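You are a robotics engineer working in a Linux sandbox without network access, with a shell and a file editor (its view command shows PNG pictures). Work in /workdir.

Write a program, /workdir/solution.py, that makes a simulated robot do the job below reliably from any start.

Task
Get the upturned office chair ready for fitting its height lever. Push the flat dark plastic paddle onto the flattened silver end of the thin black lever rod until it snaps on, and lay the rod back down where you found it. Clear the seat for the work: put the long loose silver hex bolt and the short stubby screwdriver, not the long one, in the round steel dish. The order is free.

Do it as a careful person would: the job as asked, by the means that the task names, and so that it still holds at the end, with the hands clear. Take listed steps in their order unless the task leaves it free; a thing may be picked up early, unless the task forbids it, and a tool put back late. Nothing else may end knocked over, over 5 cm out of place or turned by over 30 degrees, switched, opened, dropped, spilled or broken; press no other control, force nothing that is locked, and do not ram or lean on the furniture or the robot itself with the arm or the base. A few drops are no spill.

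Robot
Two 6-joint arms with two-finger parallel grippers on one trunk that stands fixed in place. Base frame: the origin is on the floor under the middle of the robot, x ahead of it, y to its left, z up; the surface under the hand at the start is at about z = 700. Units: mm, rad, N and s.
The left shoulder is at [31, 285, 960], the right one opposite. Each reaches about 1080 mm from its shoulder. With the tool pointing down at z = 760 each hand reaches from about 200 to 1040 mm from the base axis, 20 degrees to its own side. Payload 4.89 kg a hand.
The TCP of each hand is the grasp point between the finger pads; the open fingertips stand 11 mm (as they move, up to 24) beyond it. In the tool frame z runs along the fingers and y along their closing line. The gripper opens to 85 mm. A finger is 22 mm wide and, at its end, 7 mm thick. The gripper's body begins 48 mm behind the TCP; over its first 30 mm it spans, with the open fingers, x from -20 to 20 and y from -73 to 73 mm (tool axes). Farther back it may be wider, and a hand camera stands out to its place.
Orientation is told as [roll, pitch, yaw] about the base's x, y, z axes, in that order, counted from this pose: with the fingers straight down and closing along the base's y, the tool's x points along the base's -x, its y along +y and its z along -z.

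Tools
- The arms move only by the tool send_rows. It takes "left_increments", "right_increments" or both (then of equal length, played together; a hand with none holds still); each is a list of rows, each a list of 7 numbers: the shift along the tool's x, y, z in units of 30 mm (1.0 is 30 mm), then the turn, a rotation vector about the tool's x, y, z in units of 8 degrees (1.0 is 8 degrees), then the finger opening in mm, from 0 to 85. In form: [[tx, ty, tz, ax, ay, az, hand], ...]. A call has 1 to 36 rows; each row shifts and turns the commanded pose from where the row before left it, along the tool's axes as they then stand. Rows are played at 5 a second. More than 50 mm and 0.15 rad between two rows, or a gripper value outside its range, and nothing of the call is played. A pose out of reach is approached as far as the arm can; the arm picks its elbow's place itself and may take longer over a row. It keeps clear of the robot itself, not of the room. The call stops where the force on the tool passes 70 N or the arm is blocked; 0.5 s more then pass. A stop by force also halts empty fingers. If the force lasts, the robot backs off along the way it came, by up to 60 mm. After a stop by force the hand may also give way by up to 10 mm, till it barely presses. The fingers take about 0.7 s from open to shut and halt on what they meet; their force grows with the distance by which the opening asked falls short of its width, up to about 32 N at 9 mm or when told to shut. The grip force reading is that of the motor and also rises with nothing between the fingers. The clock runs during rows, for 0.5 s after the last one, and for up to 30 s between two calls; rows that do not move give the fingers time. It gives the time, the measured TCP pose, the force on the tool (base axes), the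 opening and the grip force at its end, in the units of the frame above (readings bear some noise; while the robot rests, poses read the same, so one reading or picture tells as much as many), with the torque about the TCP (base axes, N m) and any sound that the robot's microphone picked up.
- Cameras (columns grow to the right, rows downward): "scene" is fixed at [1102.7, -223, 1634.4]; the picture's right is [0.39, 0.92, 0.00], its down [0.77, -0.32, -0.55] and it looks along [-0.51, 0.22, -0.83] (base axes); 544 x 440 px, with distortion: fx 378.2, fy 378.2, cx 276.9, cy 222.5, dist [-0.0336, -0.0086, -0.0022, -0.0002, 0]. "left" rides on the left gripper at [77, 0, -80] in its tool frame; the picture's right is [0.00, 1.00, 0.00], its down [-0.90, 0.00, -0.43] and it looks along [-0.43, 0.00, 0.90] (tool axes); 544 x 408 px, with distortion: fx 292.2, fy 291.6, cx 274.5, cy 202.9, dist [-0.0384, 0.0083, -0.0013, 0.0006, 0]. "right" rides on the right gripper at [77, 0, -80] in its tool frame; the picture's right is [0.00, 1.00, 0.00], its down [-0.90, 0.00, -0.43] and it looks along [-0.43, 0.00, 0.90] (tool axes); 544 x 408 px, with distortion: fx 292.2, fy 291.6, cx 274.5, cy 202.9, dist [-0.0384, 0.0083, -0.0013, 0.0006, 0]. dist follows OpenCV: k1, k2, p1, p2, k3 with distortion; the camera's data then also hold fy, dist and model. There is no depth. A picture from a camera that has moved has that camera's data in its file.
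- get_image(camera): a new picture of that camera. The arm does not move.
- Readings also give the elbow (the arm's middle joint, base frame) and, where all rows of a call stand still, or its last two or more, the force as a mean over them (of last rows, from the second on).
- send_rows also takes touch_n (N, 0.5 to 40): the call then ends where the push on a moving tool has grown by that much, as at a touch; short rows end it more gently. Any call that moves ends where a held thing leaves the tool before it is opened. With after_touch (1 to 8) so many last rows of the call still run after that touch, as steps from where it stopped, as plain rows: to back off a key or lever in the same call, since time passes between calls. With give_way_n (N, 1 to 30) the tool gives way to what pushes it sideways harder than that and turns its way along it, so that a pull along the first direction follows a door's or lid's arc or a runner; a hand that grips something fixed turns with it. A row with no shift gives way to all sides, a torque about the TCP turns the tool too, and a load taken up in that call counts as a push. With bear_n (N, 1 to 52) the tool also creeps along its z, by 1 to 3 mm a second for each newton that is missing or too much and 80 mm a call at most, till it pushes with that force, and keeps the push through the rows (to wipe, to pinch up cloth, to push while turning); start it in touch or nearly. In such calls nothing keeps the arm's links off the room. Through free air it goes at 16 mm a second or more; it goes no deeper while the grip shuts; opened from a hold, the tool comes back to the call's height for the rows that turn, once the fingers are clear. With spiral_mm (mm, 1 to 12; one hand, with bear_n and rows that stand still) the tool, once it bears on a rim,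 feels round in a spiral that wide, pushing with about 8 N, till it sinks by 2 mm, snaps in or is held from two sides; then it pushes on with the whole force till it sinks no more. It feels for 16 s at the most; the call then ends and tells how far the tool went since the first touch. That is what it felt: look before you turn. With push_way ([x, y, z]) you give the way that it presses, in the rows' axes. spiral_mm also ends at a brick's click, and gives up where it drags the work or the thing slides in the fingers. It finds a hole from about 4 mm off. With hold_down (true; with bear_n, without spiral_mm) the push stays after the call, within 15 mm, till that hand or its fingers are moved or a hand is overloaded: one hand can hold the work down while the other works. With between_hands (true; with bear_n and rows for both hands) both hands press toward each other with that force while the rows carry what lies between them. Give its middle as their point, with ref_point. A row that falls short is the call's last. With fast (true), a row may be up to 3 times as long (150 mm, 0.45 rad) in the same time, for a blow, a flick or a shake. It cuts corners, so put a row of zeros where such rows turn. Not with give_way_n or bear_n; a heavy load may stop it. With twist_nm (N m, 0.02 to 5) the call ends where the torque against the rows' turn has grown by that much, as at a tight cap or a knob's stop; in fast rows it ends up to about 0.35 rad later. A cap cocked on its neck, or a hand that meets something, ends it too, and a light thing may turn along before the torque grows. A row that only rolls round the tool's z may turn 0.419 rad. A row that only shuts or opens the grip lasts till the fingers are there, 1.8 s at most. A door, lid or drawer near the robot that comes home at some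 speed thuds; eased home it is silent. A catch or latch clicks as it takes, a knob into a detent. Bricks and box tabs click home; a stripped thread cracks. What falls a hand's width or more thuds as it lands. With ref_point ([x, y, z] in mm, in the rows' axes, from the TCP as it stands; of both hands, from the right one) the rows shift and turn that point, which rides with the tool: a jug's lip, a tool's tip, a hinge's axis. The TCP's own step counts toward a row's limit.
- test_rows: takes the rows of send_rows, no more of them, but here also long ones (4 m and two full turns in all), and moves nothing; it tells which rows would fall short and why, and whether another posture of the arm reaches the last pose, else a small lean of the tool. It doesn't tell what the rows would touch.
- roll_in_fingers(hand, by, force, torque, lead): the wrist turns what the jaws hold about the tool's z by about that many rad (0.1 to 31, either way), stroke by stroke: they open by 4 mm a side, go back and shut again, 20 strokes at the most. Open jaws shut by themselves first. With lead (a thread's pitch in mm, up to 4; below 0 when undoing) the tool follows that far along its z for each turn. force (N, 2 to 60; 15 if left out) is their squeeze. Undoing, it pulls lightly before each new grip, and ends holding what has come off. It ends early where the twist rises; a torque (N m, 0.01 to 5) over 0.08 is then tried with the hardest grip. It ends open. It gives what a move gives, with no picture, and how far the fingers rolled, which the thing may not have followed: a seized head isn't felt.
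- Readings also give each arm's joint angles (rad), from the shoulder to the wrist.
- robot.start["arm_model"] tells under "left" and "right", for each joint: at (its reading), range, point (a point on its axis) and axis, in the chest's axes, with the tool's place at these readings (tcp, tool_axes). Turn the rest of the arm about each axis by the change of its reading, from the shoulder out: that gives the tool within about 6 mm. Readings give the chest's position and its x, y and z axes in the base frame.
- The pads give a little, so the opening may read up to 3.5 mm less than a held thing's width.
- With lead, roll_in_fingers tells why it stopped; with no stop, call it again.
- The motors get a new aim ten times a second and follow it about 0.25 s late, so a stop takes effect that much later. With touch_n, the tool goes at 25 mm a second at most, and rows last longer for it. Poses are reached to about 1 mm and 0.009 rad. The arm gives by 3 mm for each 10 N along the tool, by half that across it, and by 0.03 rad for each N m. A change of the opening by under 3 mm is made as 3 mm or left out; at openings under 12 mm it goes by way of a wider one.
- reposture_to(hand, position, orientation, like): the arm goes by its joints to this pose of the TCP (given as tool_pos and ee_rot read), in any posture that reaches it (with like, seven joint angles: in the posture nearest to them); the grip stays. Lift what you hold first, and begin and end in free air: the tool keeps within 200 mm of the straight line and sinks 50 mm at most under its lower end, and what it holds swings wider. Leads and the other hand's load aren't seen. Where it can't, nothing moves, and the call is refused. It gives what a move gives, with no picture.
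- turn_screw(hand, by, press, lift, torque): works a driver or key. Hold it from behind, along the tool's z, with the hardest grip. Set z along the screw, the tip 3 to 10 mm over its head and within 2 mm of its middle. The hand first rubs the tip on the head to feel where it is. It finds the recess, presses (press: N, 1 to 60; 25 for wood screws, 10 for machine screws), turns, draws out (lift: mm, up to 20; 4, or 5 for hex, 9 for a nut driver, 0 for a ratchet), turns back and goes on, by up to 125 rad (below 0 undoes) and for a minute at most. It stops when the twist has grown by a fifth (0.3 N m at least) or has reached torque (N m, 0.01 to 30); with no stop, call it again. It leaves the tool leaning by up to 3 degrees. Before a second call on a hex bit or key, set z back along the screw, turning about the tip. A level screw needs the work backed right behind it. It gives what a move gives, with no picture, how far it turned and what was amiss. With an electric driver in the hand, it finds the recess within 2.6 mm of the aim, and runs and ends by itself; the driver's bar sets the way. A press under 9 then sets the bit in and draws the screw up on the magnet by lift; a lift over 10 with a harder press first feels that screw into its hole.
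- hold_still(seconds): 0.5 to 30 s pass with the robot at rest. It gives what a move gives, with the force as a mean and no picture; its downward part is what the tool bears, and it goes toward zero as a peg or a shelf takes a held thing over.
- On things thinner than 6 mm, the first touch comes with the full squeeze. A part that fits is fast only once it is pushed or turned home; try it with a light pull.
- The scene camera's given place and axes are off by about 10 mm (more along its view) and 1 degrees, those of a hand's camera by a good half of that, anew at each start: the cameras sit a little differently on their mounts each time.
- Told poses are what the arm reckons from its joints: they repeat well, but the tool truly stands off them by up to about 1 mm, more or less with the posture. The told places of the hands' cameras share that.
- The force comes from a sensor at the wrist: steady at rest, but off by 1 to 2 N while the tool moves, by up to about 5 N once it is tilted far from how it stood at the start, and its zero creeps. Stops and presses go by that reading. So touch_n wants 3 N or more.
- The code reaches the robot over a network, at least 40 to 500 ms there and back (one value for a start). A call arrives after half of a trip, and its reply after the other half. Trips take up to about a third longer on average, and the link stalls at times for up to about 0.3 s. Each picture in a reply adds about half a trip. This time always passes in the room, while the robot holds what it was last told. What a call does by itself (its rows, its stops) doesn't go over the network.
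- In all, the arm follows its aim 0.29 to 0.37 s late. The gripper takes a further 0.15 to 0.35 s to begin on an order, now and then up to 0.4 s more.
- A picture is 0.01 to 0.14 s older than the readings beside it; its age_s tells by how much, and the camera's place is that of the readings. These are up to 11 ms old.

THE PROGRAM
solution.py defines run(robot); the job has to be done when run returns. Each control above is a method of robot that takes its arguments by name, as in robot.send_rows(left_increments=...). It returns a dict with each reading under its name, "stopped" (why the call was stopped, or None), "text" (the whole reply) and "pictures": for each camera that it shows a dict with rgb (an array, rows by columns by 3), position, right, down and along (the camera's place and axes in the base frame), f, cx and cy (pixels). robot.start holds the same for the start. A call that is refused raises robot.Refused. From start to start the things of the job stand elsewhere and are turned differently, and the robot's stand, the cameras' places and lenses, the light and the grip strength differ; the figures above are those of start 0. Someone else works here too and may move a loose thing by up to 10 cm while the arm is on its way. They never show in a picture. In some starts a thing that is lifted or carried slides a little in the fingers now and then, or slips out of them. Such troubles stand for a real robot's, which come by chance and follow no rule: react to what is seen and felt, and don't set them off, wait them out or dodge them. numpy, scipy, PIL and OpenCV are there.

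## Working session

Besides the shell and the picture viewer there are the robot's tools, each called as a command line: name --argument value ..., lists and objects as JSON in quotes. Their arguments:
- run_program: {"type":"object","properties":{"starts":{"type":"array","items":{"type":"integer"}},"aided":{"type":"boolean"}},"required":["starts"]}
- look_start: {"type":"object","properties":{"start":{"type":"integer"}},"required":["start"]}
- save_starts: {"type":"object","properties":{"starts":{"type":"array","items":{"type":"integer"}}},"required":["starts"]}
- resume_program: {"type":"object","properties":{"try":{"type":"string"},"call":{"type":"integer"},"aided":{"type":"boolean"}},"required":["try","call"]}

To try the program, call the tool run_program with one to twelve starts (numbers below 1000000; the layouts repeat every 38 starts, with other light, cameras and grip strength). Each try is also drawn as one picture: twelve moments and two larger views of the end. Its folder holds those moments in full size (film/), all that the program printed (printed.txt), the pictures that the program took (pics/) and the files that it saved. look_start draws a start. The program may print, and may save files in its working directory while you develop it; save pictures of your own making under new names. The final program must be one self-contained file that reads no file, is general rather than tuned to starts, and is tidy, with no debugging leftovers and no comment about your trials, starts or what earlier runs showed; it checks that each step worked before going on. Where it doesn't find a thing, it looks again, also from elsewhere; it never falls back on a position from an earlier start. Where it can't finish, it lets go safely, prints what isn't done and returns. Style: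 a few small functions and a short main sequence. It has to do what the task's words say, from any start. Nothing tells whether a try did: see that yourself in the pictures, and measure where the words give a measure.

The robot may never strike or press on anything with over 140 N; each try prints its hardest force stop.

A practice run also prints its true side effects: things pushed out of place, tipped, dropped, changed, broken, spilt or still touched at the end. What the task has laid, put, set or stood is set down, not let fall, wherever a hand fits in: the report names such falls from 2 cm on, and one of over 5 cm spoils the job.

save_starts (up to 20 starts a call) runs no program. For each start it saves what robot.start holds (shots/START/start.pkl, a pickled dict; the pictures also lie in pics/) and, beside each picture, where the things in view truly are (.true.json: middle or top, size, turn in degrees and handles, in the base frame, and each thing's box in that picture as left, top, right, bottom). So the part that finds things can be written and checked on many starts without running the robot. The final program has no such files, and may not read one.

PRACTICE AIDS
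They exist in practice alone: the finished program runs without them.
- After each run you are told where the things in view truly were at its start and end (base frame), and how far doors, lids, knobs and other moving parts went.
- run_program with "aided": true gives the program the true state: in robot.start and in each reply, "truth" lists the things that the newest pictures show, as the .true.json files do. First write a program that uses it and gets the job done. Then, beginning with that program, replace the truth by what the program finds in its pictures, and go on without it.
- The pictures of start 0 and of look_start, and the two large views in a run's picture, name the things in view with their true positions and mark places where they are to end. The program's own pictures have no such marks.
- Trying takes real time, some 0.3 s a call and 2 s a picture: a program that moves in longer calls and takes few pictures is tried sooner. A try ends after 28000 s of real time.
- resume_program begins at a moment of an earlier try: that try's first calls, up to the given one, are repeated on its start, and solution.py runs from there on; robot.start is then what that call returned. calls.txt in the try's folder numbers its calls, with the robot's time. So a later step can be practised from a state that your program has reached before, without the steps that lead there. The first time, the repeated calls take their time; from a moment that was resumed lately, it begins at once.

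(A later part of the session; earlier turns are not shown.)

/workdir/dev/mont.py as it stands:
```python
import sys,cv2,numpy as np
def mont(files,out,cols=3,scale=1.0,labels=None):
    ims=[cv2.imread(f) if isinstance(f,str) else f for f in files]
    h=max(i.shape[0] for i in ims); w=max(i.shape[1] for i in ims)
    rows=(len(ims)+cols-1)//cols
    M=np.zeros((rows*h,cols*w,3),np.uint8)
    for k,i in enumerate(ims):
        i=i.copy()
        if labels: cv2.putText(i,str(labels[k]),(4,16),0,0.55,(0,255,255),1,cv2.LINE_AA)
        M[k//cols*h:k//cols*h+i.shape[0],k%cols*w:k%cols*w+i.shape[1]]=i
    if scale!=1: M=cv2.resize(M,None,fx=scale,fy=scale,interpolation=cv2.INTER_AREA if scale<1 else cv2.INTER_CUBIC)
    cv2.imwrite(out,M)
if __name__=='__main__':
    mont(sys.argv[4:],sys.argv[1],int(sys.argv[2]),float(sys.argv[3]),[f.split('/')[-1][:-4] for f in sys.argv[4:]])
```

View /workdir/v/a.png

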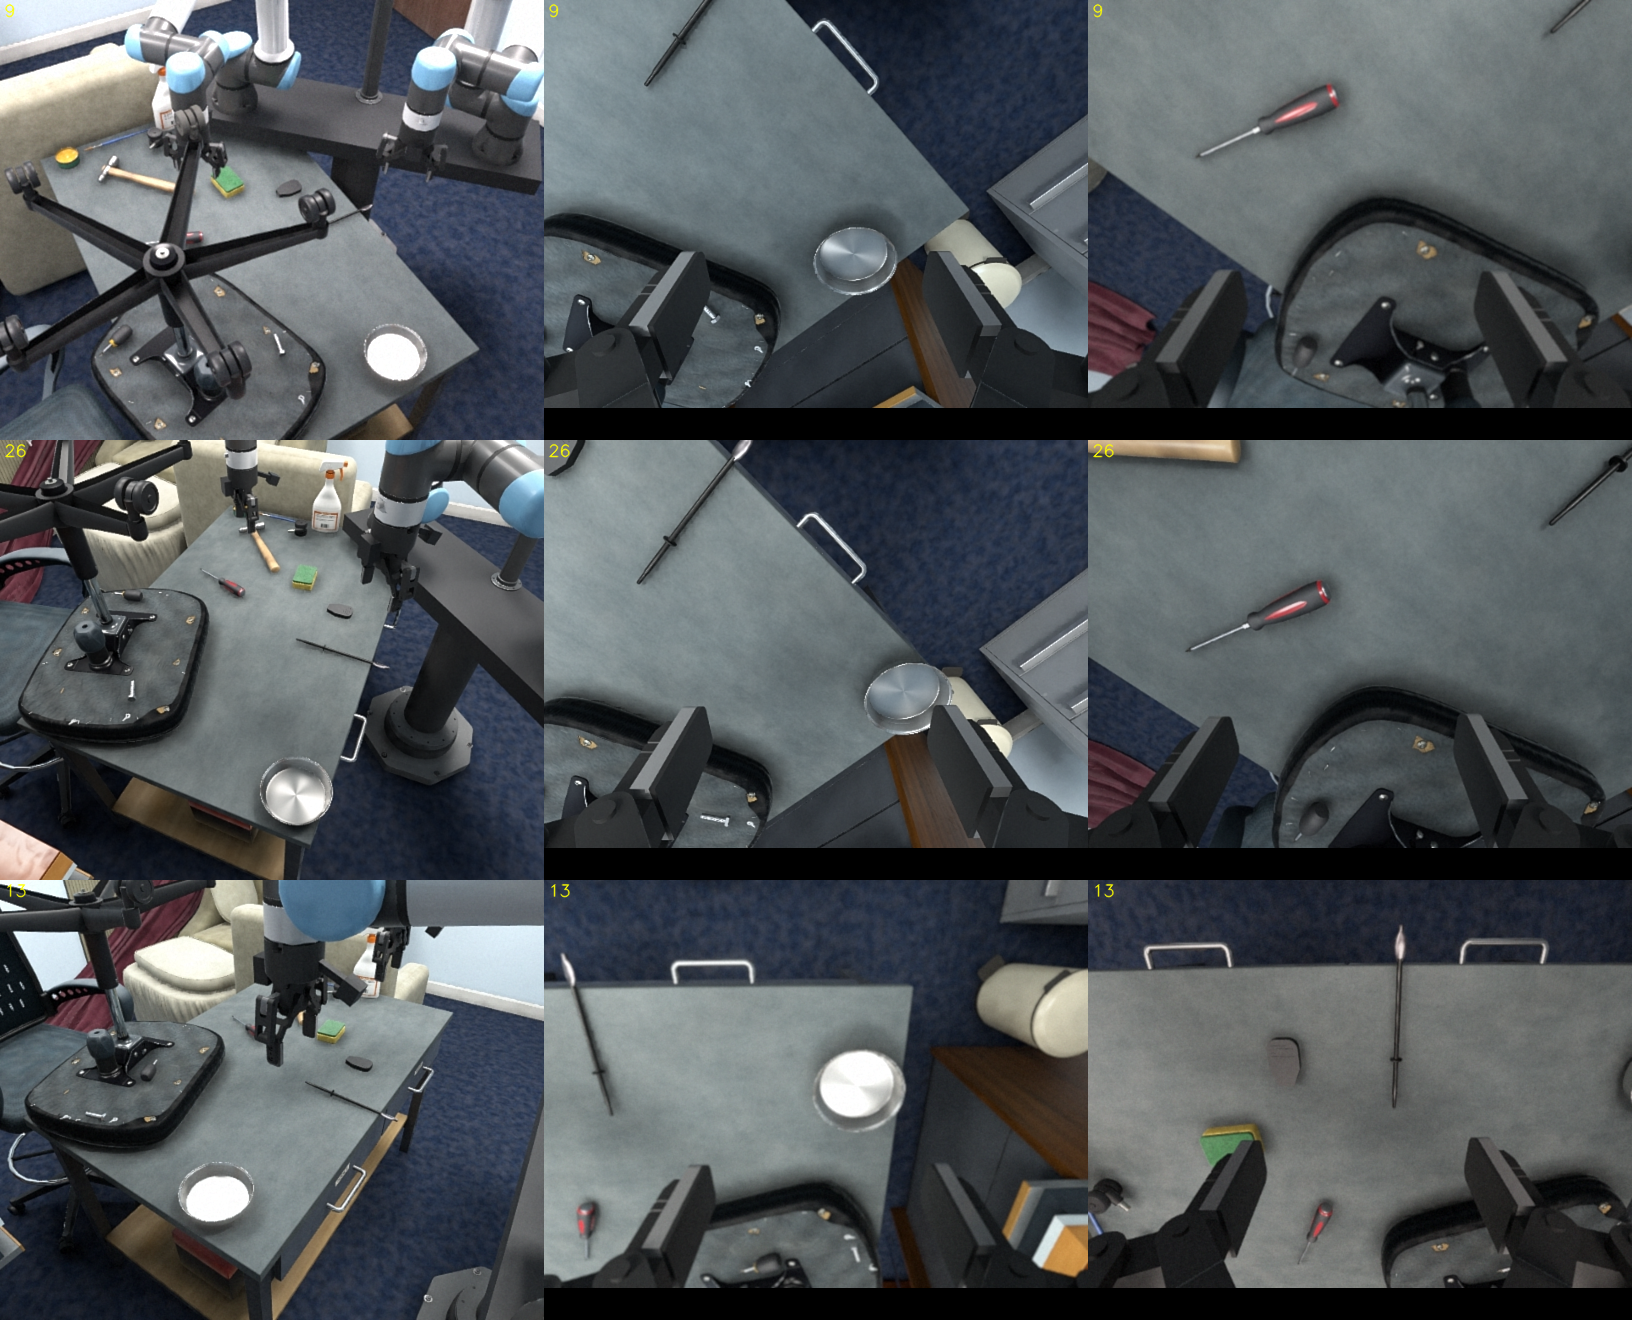

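```bash
cd /workdir; cat > dev/lib0.py <<'E'
import numpy as np, cv2, pickle, os, sys, time
from scipy.spatial.transform import Rotation as Rot
DOWN = np.diag([-1., 1., -1.])
def rpy2R(rpy): return Rot.from_euler('xyz', rpy).as_matrix() @ DOWN
def R2rpy(R): return Rot.from_matrix(R @ DOWN.T).as_euler('xyz')
def Rz(a): return Rot.from_euler('z', a, degrees=True).as_matrix()
def Ry(a): return Rot.from_euler('y', a, degrees=True).as_matrix()
def Rx(a): return Rot.from_euler('x', a, degrees=True).as_matrix()
class Bot:
    def __init__(s, robot):
        s.r = robot; s.last = robot.start; s.grip = {'left': 85., 'right': 85.}; s.n = 0
    def pose(s, h):
        return np.array(s.last[h + '_tool_pos'], float), rpy2R(s.last[h + '_ee_rot'])
    def rows(s, h, p1, R1, grip=None, step=40., ang=0.13):
        p0, R0 = s.pose(h)
        if grip is not None: s.grip[h] = grip
        rv = Rot.from_matrix(R0.T @ R1).as_rotvec()
        n = max(1, int(np.ceil(max(np.linalg.norm(p1 - p0) / step, np.linalg.norm(rv) / ang))))
        out = []; R = R0
        for i in range(n):
            out.append([*(R.T @ (p1 - p0) / n / 30), *(np.degrees(rv) / n / 8), s.grip[h]])
            R = R @ Rot.from_rotvec(rv / n).as_matrix()
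        return [[float(v) for v in r] for r in out]
    def move(s, h, p1, R1, grip=None, step=40., ang=0.13, **kw):
        rows = s.rows(h, np.array(p1, float), R1, grip, step, ang)
        for i in range(0, len(rows), 36):
            s.last = s.r.send_rows(**{h + '_increments': rows[i:i + 36]}, **kw)
            if s.last['stopped']: print('STOP', s.last['stopped']); break
        p, R = s.pose(h)
        print(h, 'err', (p - p1).round(1), np.degrees(Rot.from_matrix(R.T @ R1).magnitude()).round(2), 'F', s.last[h + '_force'], 'q', s.last[h + '_joint angles'], 'gap', s.last[h + '_finger_gap'])
        return s.last
    def snap(s, cam, name):
        r = s.r.get_image(camera=cam)
        pickle.dump(r, open(f'{name}.pkl', 'wb'))
        return r
def truth(robot, name):
    return [t for t in robot.start['truth'] if t['name'] == name][0]
E
cat > dev/e1.py <<'E'
def run(robot):
    print(os.getcwd(), os.listdir('.'), [a for a in dir(robot) if not a.startswith('__')])
    print(robot.start['truth'][:2])
    b = Bot(robot)
    pad = np.array([591, -200, 707.]); rod = np.array([536, -24, 708.])
    r = b.move('left', [500, 350, 1000], DOWN)
    print(r['text']); print(r.keys(), r['pictures'].keys())
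    b.move('right', pad + [0, 0, 150], DOWN); r = b.snap('right', 'pad_top1'); print(r['text'], r.keys())
    b.move('right', pad + [15, 0, 45], DOWN); b.snap('right', 'pad_top2')
    b.move('right', pad + [0, 0, 100], DOWN)
    b.move('right', pad + [-30, 0, 50], Ry(-20) @ DOWN); b.snap('right', 'pad_near')
    b.move('right', pad + [0, 0, 120], DOWN)
    b.move('right', pad + [0, 0, 120], Rz(90) @ DOWN)
    b.move('right', pad + [0, 0, 50], Rz(90) @ Ry(-20) @ DOWN); b.snap('right', 'pad_side')
    b.move('right', pad + [0, 0, 120], Rz(90) @ DOWN)
    b.move('right', pad + [0, 0, 120], Rz(160) @ DOWN)
    b.move('right', pad + [20, 0, 50], Rz(160) @ Ry(-20) @ DOWN); b.snap('right', 'pad_far')
    b.move('right', pad + [0, 0, 120], Rz(90) @ DOWN)
    tip = rod + [-115, 0, 0]
    b.move('right', tip + [0, 0, 120], Rz(90) @ DOWN)
    b.move('right', tip + [0, 0, 50], Rz(90) @ DOWN);  b.snap('right', 'tip_side1')
    b.move('right', tip + [0, -30, 50], Rz(90) @ Ry(-30) @ DOWN);  b.snap('right', 'tip_side2')
    b.move('right', rod + [0, -60, 100], Rz(90) @ Ry(-30) @ DOWN);  b.snap('right', 'rod_side')
    b.move('right', tip + [0, 0, 120], DOWN)
    b.move('right', tip + [30, 0, 50], DOWN);  b.snap('right', 'tip_top')
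    b.move('right', tip + [0, 0, 120], DOWN)
E
cat dev/lib0.py dev/e1.py > solution.py
```

```text
(no output)
```

run_program --starts '[3]' --aided true

```text
start 3: the program ran to its end; ended at 40 s after 28 calls; force stops 0; side effects: none; picture: runs/004_start3/film.png
truly, at the start (base frame, mm): height lever rod middle [536.0, -24.0, 708.0], turned -90.0 degrees; hex bolt middle [880.0, 380.0, 779.0], turned -39.0 degrees; steel parts dish middle [619.0, 180.0, 721.0], turned -49.0 degrees; stubby screwdriver middle [1011.0, 167.0, 786.0], turned 38.0 degrees; castor middle [843.0, 290.0, 1229.0], turned -90.0 degrees; third castor wheel middle [843.0, 287.0, 1245.0], turned to -0.0 degrees (shut 0.0, open 360.0); lever paddle middle [591.0, -200.0, 707.0], turned -90.0 degrees; sponge middle [745.0, -310.0, 716.0]; worn castor middle [941.0, -24.0, 1229.0], turned -90.0 degrees; worn castor wheel middle [941.0, -27.0, 1245.0], turned to -0.0 degrees (shut 0.0, open 360.0)
truly, at the end (base frame, mm): height lever rod middle [536.0, -24.0, 708.0], turned -90.0 degrees; hex bolt middle [880.0, 380.0, 779.0], turned -39.0 degrees; steel parts dish middle [619.0, 180.0, 721.0], turned -49.0 degrees; stubby screwdriver middle [1011.0, 167.0, 786.0], turned 38.0 degrees; lever paddle middle [591.0, -200.0, 707.0], turned -90.0 degrees; tool drawer middle [617.0, 164.0, 591.0], slid to 0.0 (shut 0.0, open 330.0); castor middle [843.0, 290.0, 1229.0], turned -90.0 degrees; third castor wheel middle [843.0, 287.0, 1245.0], turned to -0.0 degrees (shut 0.0, open 360.0); sponge middle [745.0, -310.0, 716.0]
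truly, parts that move: third castor wheel turns from 0 (shut) to 360 (open) degrees: -0 at the start, -0 to -0 on the way, -0 at the end; worn castor wheel turns from 0 (shut) to 360 (open) degrees: -0 at the start, -0 to -0 on the way, -0 at the end; parts drawer slides from 0 (shut) to 330 (open) mm: 0 at the start, 0 to 0 on the way, 0 at the end; tool drawer slides from 0 (shut) to 330 (open) mm: 0 at the start, 0 to 0 on the way, 0 at the end
.0001], [0.0001, 0.0001, 1.0]]
dict_keys(['stopped', 'text', 'time', 'left_tool_pos', 'left_ee_rot', 'left_force', 'left_ft_torque', 'left_finger_gap', 'left_grip_force', 'left_joint angles', 'left_elbow', 'right_tool_pos', 'right_ee_rot', 'right_force', 'right_ft_torque', 'right_finger_gap', 'right_grip_force', 'right_joint angles', 'right_elbow', "left joints allow a turn about the tool's z of", 'chest position', 'chest axes', 'truth', 'pictures']) dict_keys([])
right err [ 0.  -0.6  0.6] 0.21 F [0.3, 0.0, 0.5] q [0.155, 0.387, 0.0, 1.888, 2.276, 1.567, 0.155] gap 85.1
taken dict_keys(['stopped', 'text', 'taken', 'truth', 'pictures'])
right err [ 0.   0.6 -0.6] 0.11 F [0.1, 0.2, 0.9] q [0.155, 0.604, 0.0, 1.904, 2.508, 1.573, 0.155] gap 85.1
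right err [-0.2 -0.3 -0.5] 0.18 F [0.3, 0.3, 0.1] q [0.157, 0.475, 0.0, 1.93, 2.409, 1.573, 0.159] gap 85.1
right err [ 0.4 -0.1  0.4] 0.12 F [0.5, 0.7, 1.0] q [0.197, 0.56, 0.0, 2.232, 3.133, 1.639, 0.185] gap 85.1
right err [-1.  -0.2  0.1] 0.23 F [-0.3, -0.1, 0.1] q [0.159, 0.436, 0.0, 1.915, 2.351, 1.574, 0.159] gap 85.1
right err [ 1.  -0.6  0.1] 0.12 F [0.1, 0.4, 0.3] q [0.155, 0.44, 0.0, 1.911, 2.351, 1.569, -1.415] gap 85.1
right err [0.  1.2 0. ] 0.13 F [-0.1, -0.1, 0.7] q [0.009, 0.565, 0.0, 2.026, 2.594, 1.22, -1.564] gap 85.1
right err [-0.2 -0.7 -0.2] 0.15 F [0.3, 0.4, 0.3] q [0.155, 0.438, 0.0, 1.915, 2.353, 1.569, -1.414] gap 85.1
right err [ 0.2  0.  -0.4] 0.14 F [0.6, 0.9, 0.3] q [0.159, 0.44, 0.0, 1.911, 2.351, 1.573, -2.635] gap 85.1
right err [0.6 0.5 0.9] 0.22 F [-0.5, 0.2, -0.6] q [0.093, 0.682, 0.0, 1.658, 2.023, 1.428, -2.724] gap 85.1
right err [-0.5  0.2 -0.5] 0.41 F [0.6, 0.4, 0.2] q [0.155, 0.436, 0.0, 1.918, 2.358, 1.566, -1.41] gap 85.1
right err [-0.1  0.1 -0.4] 0.46 F [-0.1, 0.2, 0.5] q [0.583, 0.368, 0.0, 2.023, 2.388, 1.578, -0.986] gap 85.1
right err [-0.6 -0.5 -0.5] 0.34 F [0.1, 0.3, 0.3] q [0.579, 0.511, 0.0, 2.063, 2.576, 1.573, -0.997] gap 85.1
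right err [1.2 0.1 0. ] 0.24 F [-0.7, 1.4, 0.2] q [0.283, 0.52, 0.0, 2.349, 3.032, 1.066, -1.246] gap 85.1
right err [-0.9  0.2 -0.4] 0.28 F [-0.7, 0.7, -0.7] q [0.164, 0.475, 0.0, 2.1, 2.667, 1.051, -1.381] gap 85.1
right err [ 0.3 -1.   0.6] 0.44 F [0.5, -0.2, 0.0] q [0.581, 0.363, 0.0, 2.03, 2.396, 1.578, 0.581] gap 85.1
right err [-0.6  0.2 -0.4] 0.42 F [0.1, 0.3, 0.1] q [0.548, 0.545, 0.0, 1.997, 2.532, 1.569, 0.548] gap 85.1
right err [ 0.6  0.  -0.8] 0.26 F [0.2, 0.2, -0.2] q [0.578, 0.365, 0.0, 2.03, 2.398, 1.569, 0.578] gap 85.1
```

```bash
cd /workdir; ls -R runs/004_start3; head -c 3000 runs/004_start3/printed.txt; cat runs/004_start3/calls.txt | head -10
```

```text
runs/004_start3:
calls.txt
film
film.png
pad_far.pkl
pad_near.pkl
pad_side.pkl
pad_top1.pkl
pad_top2.pkl
pics
printed.txt
rod_side.pkl
solution.py
tip_side1.pkl
tip_side2.pkl
tip_top.pkl

runs/004_start3/film:
00_0s.png
01_6s.png
02_6s.png
03_14s.png
04_20s.png
05_20s.png
06_28s.png
07_28s.png
08_33s.png
09_38s.png
10_38s.png
11_40s.png

runs/004_start3/pics:
000_left.json
000_left.png
000_right.json
000_right.png
000_scene.json
000_scene.png
003_right.json
003_right.png
006_right.json
006_right.png
009_right.json
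009_right.png
014_right.json
014_right.png
019_right.json
019_right.png
024_right.json
024_right.png
026_right.json
026_right.png
029_right.json
029_right.png
033_right.json
033_right.png
/workdir/runs/004_start3 ['.link', 'solution.py', 'printed.txt', 'pics'] ['Refused', '_answer', '_n', 'start']
[{'name': 'height lever rod', 'centre': [536.0, -24.0, 708.0], 'size': [20.0, 20.0, 274.0], 'yaw': -90.0, 'tilt': 92, 'foot_top_z': [690.0, 725.0]}, {'name': 'hex bolt', 'centre': [880.0, 380.0, 779.0], 'size': [58.0, 20.0, 17.0], 'yaw': -39.0, 'tilt': 0, 'foot_top_z': [770.0, 787.0]}]
left err [-0.1 -0.1 -0.2] 0.16 F [-0.1, 0.0, 0.0] q [-0.147, -0.098, 0.0, 2.037, 1.941, 1.573, -0.147] gap 85.1
time: 1.8
left_tool_pos: [499.9, 349.9, 999.8]
left_ee_rot: [0.002, -0.002, 0.0]
left_force: [-0.1, 0.0, 0.0]
left_ft_torque: [0.0, -0.01, 0.0]
left_finger_gap: 85.1
left_grip_force: 0.1
left_joint angles: [-0.147, -0.098, 0.0, 2.037, 1.941, 1.573, -0.147]
left_elbow: [20.0, 406.9, 1382.9]
right_tool_pos: [549.7, -107.4, 1054.2]
right_ee_rot: [0.002, 0.0, 0.0]
right_force: [-0.5, 0.6, 0.0]
right_ft_torque: [-0.1, -0.06, 0.01]
right_finger_gap: 85.1
right_grip_force: 0.1
right_joint angles: [0.335, 0.194, 0.0, 1.585, 1.778, 1.569, 0.335]
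right_elbow: [135.2, -386.9, 1377.1]
left joints allow a turn about the tool's z of: [2.793, -3.142]
chest position: [0.1, -0.2, 960.0]
chest axes: [[1.0, 0.0001, -0.0001], [-0.0001, 1.0, -0.0001], [0.0001, 0.0001, 1.0]]
dict_keys(['stopped', 'text', 'time', 'left_tool_pos', 'left_ee_rot', 'left_force', 'left_ft_torque', 'left_finger_gap', 'left_grip_force', 'left_joint angles', 'left_elbow', 'right_tool_pos', 'right_ee_rot', 'right_force', 'right_ft_torque', 'right_finger_gap', 'right_grip_force', 'right_joint angles', 'right_elbow', "left joints allow a turn about the tool's z of", 'chest position', 'chest axes', 'truth', 'pictures']) dict_keys([])
right err [ 0.  -0.6  0.6] 0.21 F [0.3, 0.0, 0.5] q [0.155, 0.387, 0.0, 1.888, 2.276, 1.567, 0.155] gap 85.1
taken dict_keys(['stopped', 'text', 'taken', 'truth', 'pictures'])
right err [ 0.   0.6 -0.6] 0.11 F [0.1, 0.2, 0.9] q [0.155, 0.604, 0.0, 1.904, 2.508, 1.573, 0.155] gap 85.1
right err [-0.2 -0.3 -0.5] 0.18 F [0.3, 0.3, 0.1] q [0.157, 0.475, 0.0, 1.93, 2.409, 1.573, 0.159] gap 85.1
right err [ 0.4 -0.1  0.4] 0.12 F [0.5, 0.7, 1.0] q [0.197, 0.56, 0.0, 2.232, 3.133, 1.639, 0.185] gap 85.1
right err [-1.  -0.2  0.1] 0.23 F [-0.3, -0.1, 0.1] q [0.159, 0.436, 0.0, 1.915, 2.351, 1.574, 0.159] gap 85.1
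right err [ 1.  -0.6  0.1] 0.12 F [0.1, 0.4, 0.3] q [0.155, 0.44, 0.0, 1.911, 2.351, 1.569, -1.415] gap 85.1
right err [0.  1.2 0. ] 0.13 F [-0.1, -0.1, 0.7] q [0.009, 0.565, 0.0, 2.026, 2.594, 1.22, -1.564] gap 85.1
right err [-0.2 -0.7 -0.2] 0.15 F [0.3, 0.4, 0.3] q [0.155, 0.438, 0.0, 1.915, 2.353, 1.569, -1.414] gap 85.1
right err [ 0.2  0.  -0.4] 0.14 F [0.6, 0.9, 0.3] q [0.159, 0.44, 0.0, 1.911, 2.351, 1.573, -2.635] gap 85.1
right err [0.6 0.5 0.9] 0.22 F [-0.5, 0.2, -0.6] q [0.093, 0.682, 0.0, 1.658, 2.023, 1.428, -2.724] gap 85.1
right err [-0.5  0.2 -0.5] 0.41 F [0.6, 0.4, 0.2] q [0.155, 0.436, 0.0, 1.918, 2.358, 1.566, -1.41] gap 85.1
right err [-0.1  0.1 -1 1.8 s send_rows
2 3.8 s send_rows
3 4.1 s get_image
4 5.7 s send_rows
5 6.0 s get_image
6 7.4 s send_rows
7 8.8 s send_rows
8 9.1 s get_image
9 10.7 s send_rows
10 14.2 s send_rows
```

```bash
cd /workdir; python3 dev/mont.py v/a.png 3 1 runs/004_start3/pics/0{03,06,09,14,19,24,26,29,33}_right.png
```

```text
(no output)
```

View /workdir/v/a.png

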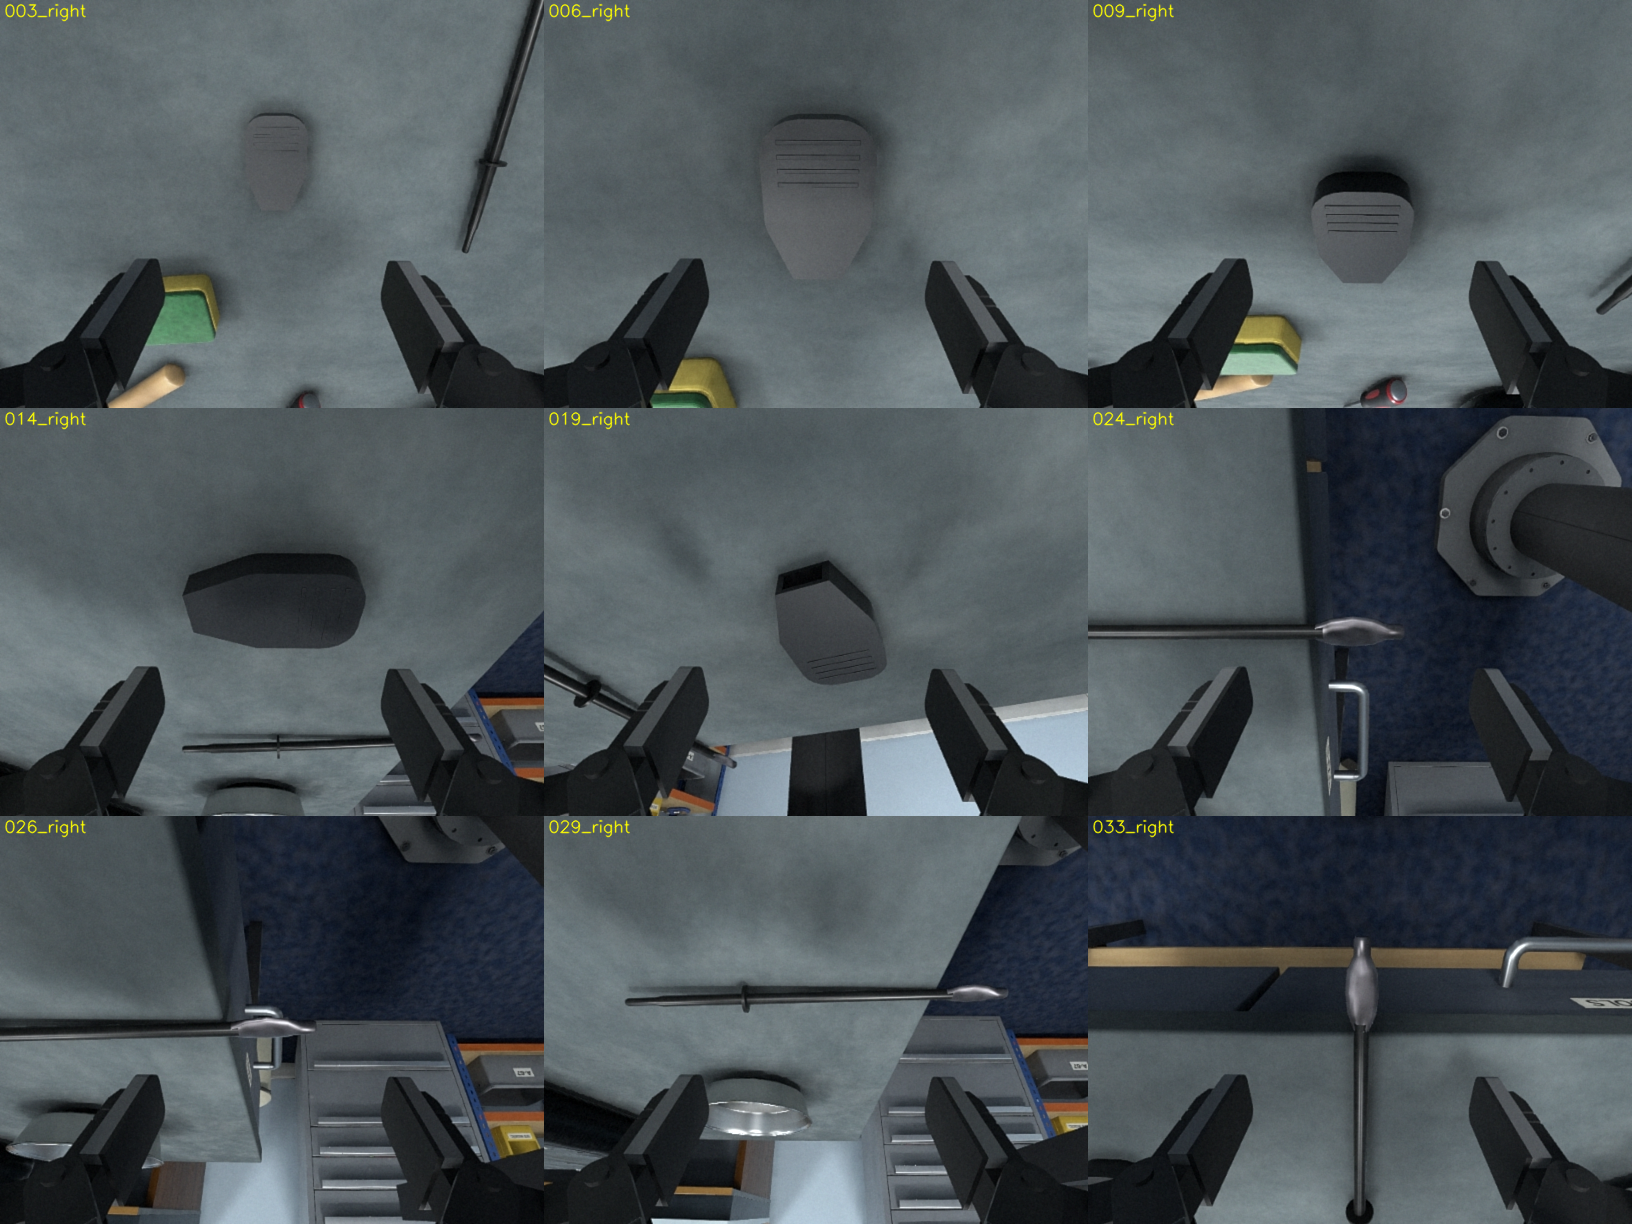

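```bash
cd /workdir; cat > dev/cam.py <<'E'
import json,cv2,numpy as np
def load(path):
    path=path[:-4] if path.endswith('.png') else path
    d=json.load(open(path+'.json'))
    for k in ('position','right','down','along','dist'): d[k]=np.array(d[k],float)
    d['rgb']=cv2.imread(path+'.png')[...,::-1].copy()
    return d
def K(c): return np.array([[c['f'],0,c['cx']],[0,c['fy'],c['cy']],[0,0,1.]])
def Rc(c): return np.array([c['right'],c['down'],c['along']])
def proj(c,P):
    P=np.asarray(P,float); q=(P-c['position'])@Rc(c).T
    x=q[...,0]/q[...,2]; y=q[...,1]/q[...,2]; k1,k2,p1,p2,k3=c['dist']; r2=x*x+y*y; g=1+k1*r2+k2*r2*r2
    return np.stack([c['f']*(x*g+2*p1*x*y+p2*(r2+2*x*x))+c['cx'],c['fy']*(y*g+p1*(r2+2*y*y)+2*p2*x*y)+c['cy']],-1)
def ray(c,uv):
    uv=np.asarray(uv,float); n=cv2.undistortPoints(uv.reshape(-1,1,2),K(c),c['dist']).reshape(-1,2)
    d=np.c_[n,np.ones(len(n))]@Rc(c); return d.reshape(uv.shape[:-1]+(3,))
def onz(c,uv,z):
    d=ray(c,uv); return c['position']+d*((z-c['position'][2])/d[...,2])[...,None]
def plane(c,o,u,v,ur,vr,res):
    a=np.arange(ur[0],ur[1],res); b=np.arange(vr[0],vr[1],res)
    P=np.array(o,float)+a[None,:,None]*np.array(u,float)+b[:,None,None]*np.array(v,float)
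    m=proj(c,P).astype(np.float32)
    return cv2.remap(c['rgb'],m[...,0],m[...,1],cv2.INTER_CUBIC)
def grid(im,ur,vr,res,step=10):
    im=np.ascontiguousarray(im)
    for a in np.arange(np.ceil(ur[0]/step)*step,ur[1],step):
        x=int(round((a-ur[0])/res)); im[::4,min(x,im.shape[1]-1)]=(255,255,0); cv2.putText(im,str(int(a)),(x+1,10),0,0.35,(255,255,0))
    for b in np.arange(np.ceil(vr[0]/step)*step,vr[1],step):
        y=int(round((b-vr[0])/res)); im[min(y,im.shape[0]-1),::4]=(255,255,0); cv2.putText(im,str(int(b)),(0,y-1),0,0.35,(255,255,0))
    return im
def gam(im,g=0.6): return (255*(im/255.)**g).astype(np.uint8)
E
cat > dev/t.py <<'E'
import sys; sys.path.insert(0,'dev')
from cam import *; from mont import mont
R='runs/004_start3/pics/'
ims=[]
def add(f,o,u,v,ur,vr,res=0.125):
    c=load(R+f); ims.append(grid(gam(plane(c,o,u,v,ur,vr,res)),ur,vr,res)[...,::-1])
add('006_right',[591,-200,714],[1,0,0],[0,-1,0],(-50,50),(-28,28))
add('019_right',[591+38.5,-200,707],[0,1,0],[0,0,-1],(-25,25),(-14,14),0.0625)
add('024_right',[536,-24,712],[1,0,0],[0,-1,0],(-150,-50),(-28,28))
add('033_right',[536,-24,712],[1,0,0],[0,-1,0],(-150,-50),(-28,28))
add('026_right',[536,-24,712],[1,0,0],[0,0,-1],(-150,-50),(-28,28))
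add('029_right',[536,-24,712],[1,0,0],[0,0,-1],(-150,150),(-50,50),0.375)
mont(ims,'v/a.png',2)
E
python3 dev/t.py
```

```text
(no output)
```

View /workdir/v/a.png

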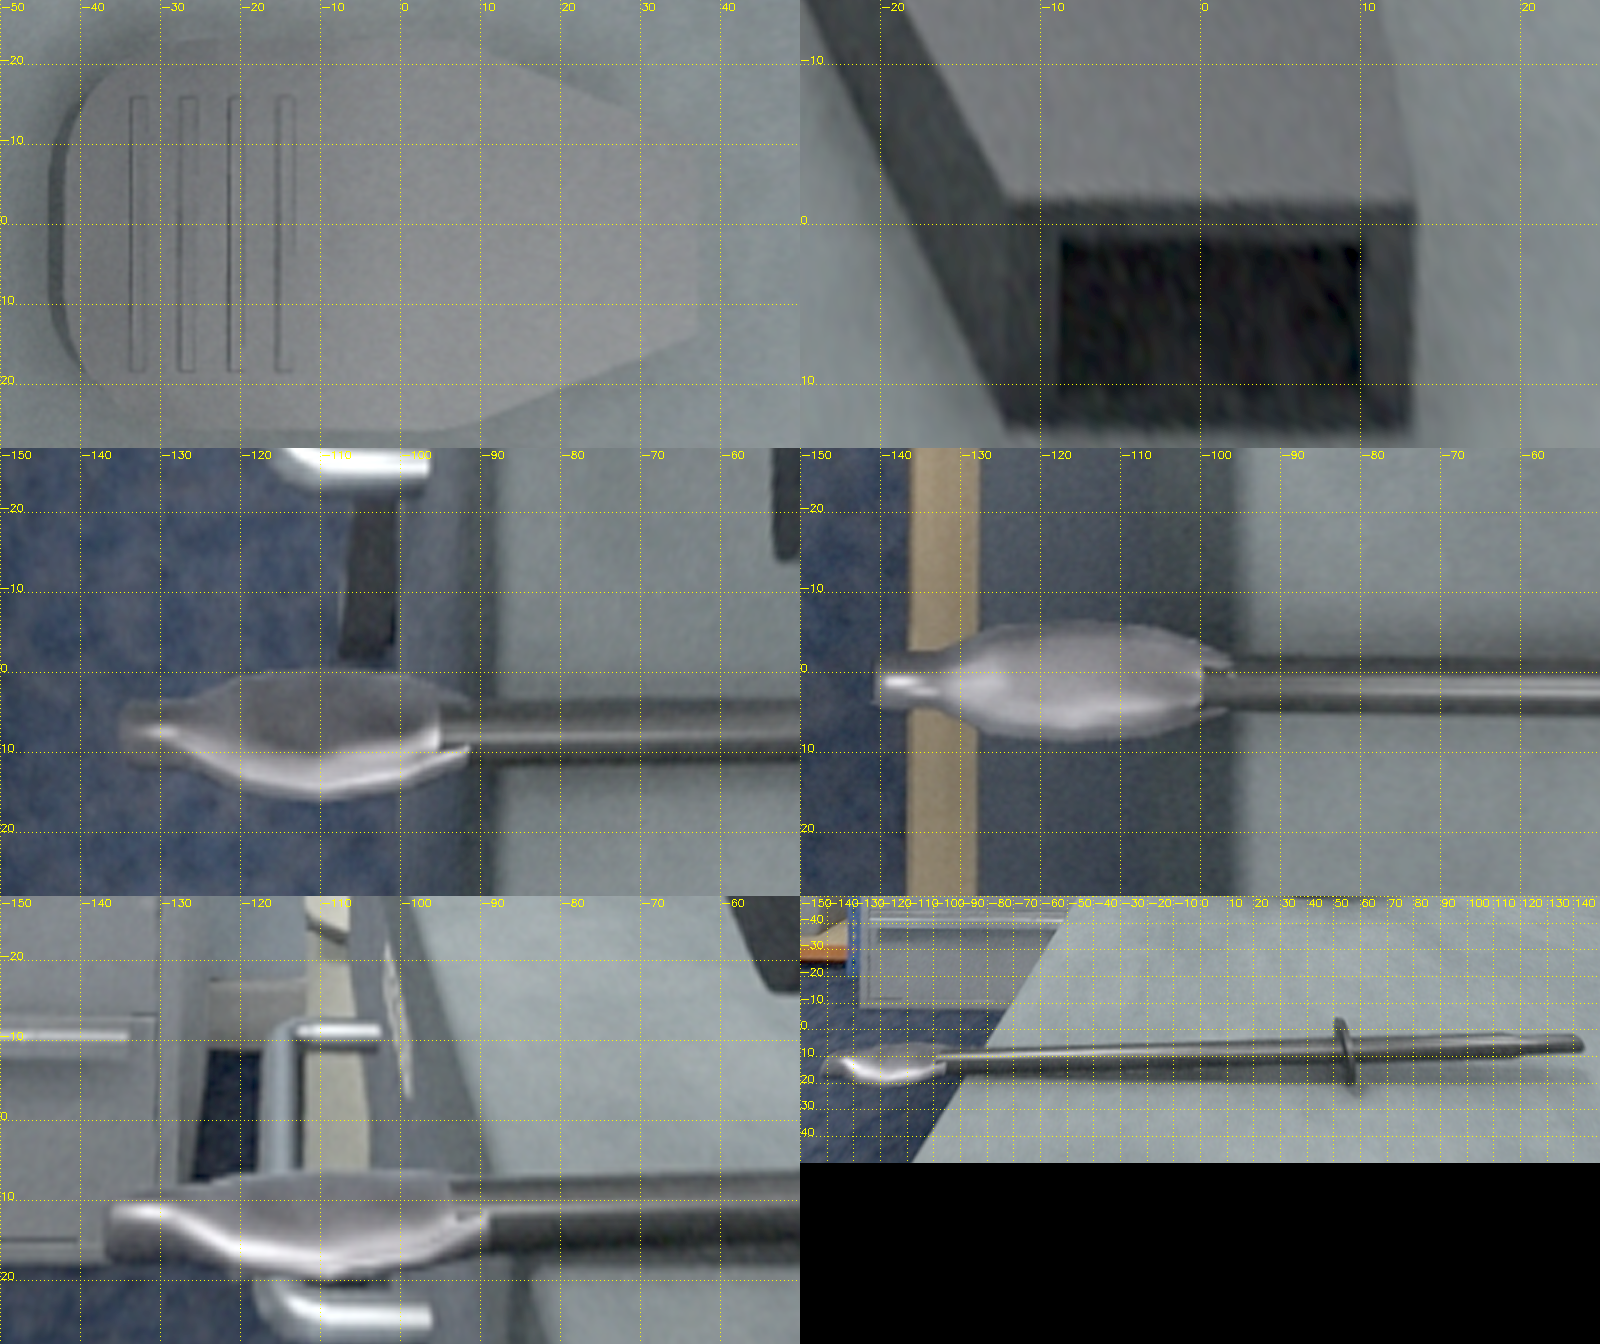

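```bash
cd /workdir; cat >> dev/cam.py <<'E'
def bench(s):
    s=s%38
    for c in ['scene','left','right']:
        for t in json.load(open(f'/workdir/shots/{s}/pics/000_{c}.true.json'))['things']:
            if t['name']=='height lever rod':
                a=np.radians(t['yaw']+90)
                return np.array([t['centre'][0],t['centre'][1],0.]),np.array([[np.cos(a),-np.sin(a),0],[np.sin(a),np.cos(a),0],[0,0,1]])
def things(s):
    T={}
    for c in ['scene','left','right']:
        for t in json.load(open(f'/workdir/shots/{s%38}/pics/000_{c}.true.json'))['things']: T.setdefault(t['name'],t)
    return T
E
cat > dev/t.py <<'E'
import sys; sys.path.insert(0,'dev')
from cam import *; from mont import mont
ims=[]
for z in (700,770):
    st=[]
    for s in range(38):
        o,R=bench(s); c=load(f'shots/{s}/pics/000_scene')
        ur=(-200,900); vr=(-800,700)
        im=plane(c,o+[0,0,z],R[:,0],-R[:,1],ur,(-700,800),1.4).astype(float)
        im[im.sum(2)==0]=np.nan
        st.append(im)
    m=np.nan_to_num(np.nanmedian(st,0)).astype(np.uint8)
    m=gam(m)
    for s in range(38):
        o,R=bench(s); T=things(s)
        for n,col in (('hex bolt',(255,0,0)),('stubby screwdriver',(255,200,0)),('steel parts dish',(0,0,255))):
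            if (z==700)!=(n=='steel parts dish'): continue
            p=R.T@(T[n]['centre']-o); a=np.radians(T[n]['yaw']); d=R.T@[np.cos(a),np.sin(a),0]*T[n]['size'][0]/2*(z>700)
            f=lambda p:(int((p[0]+200)/1.4),int((700-p[1])/1.4))
            cv2.line(m,f(p-d),f(p+d),col,1); cv2.circle(m,f(p+d),2,col,-1)
    ims.append(grid(m,ur,(-700,800),1.4,100)[...,::-1])
mont(ims,'v/a.png',2)
E
python3 dev/t.py 2>/dev/null
```

```text
bash:  1286 Killed                     python3 dev/t.py 2> /dev/null
```

View /workdir/v/a.png

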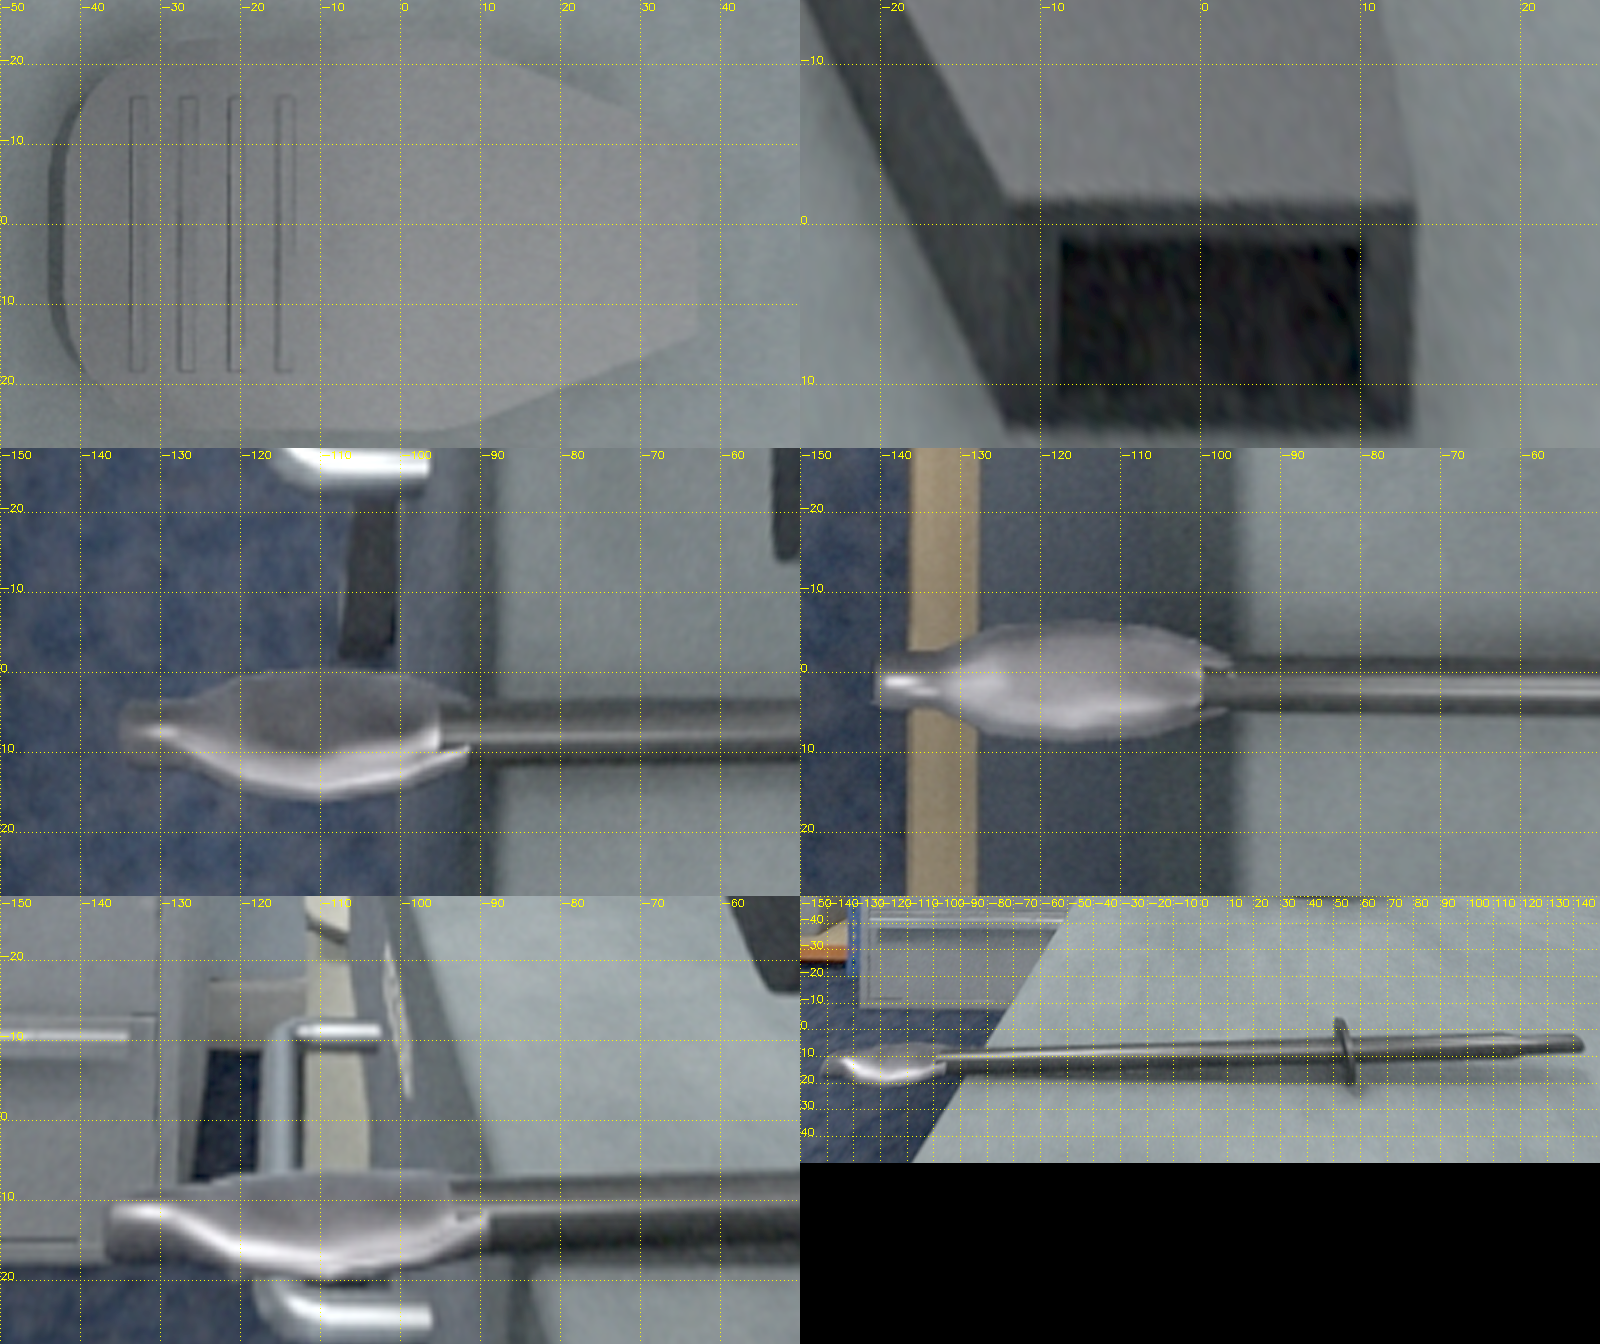

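```bash
cd /workdir; python3 - <<'E'
s=open('dev/t.py').read()
s=s.replace(".astype(float)\n        im[im.sum(2)==0]=np.nan\n","\n")
s=s.replace("m=np.nan_to_num(np.nanmedian(st,0)).astype(np.uint8)","st=np.sort(np.array(st),0); k=(st==0).sum(0); m=np.take_along_axis(st,np.minimum((k+38)//2,37)[None],0)[0]")
open('dev/t.py','w').write(s)
E
python3 dev/t.py
```

```text
(no output)
```

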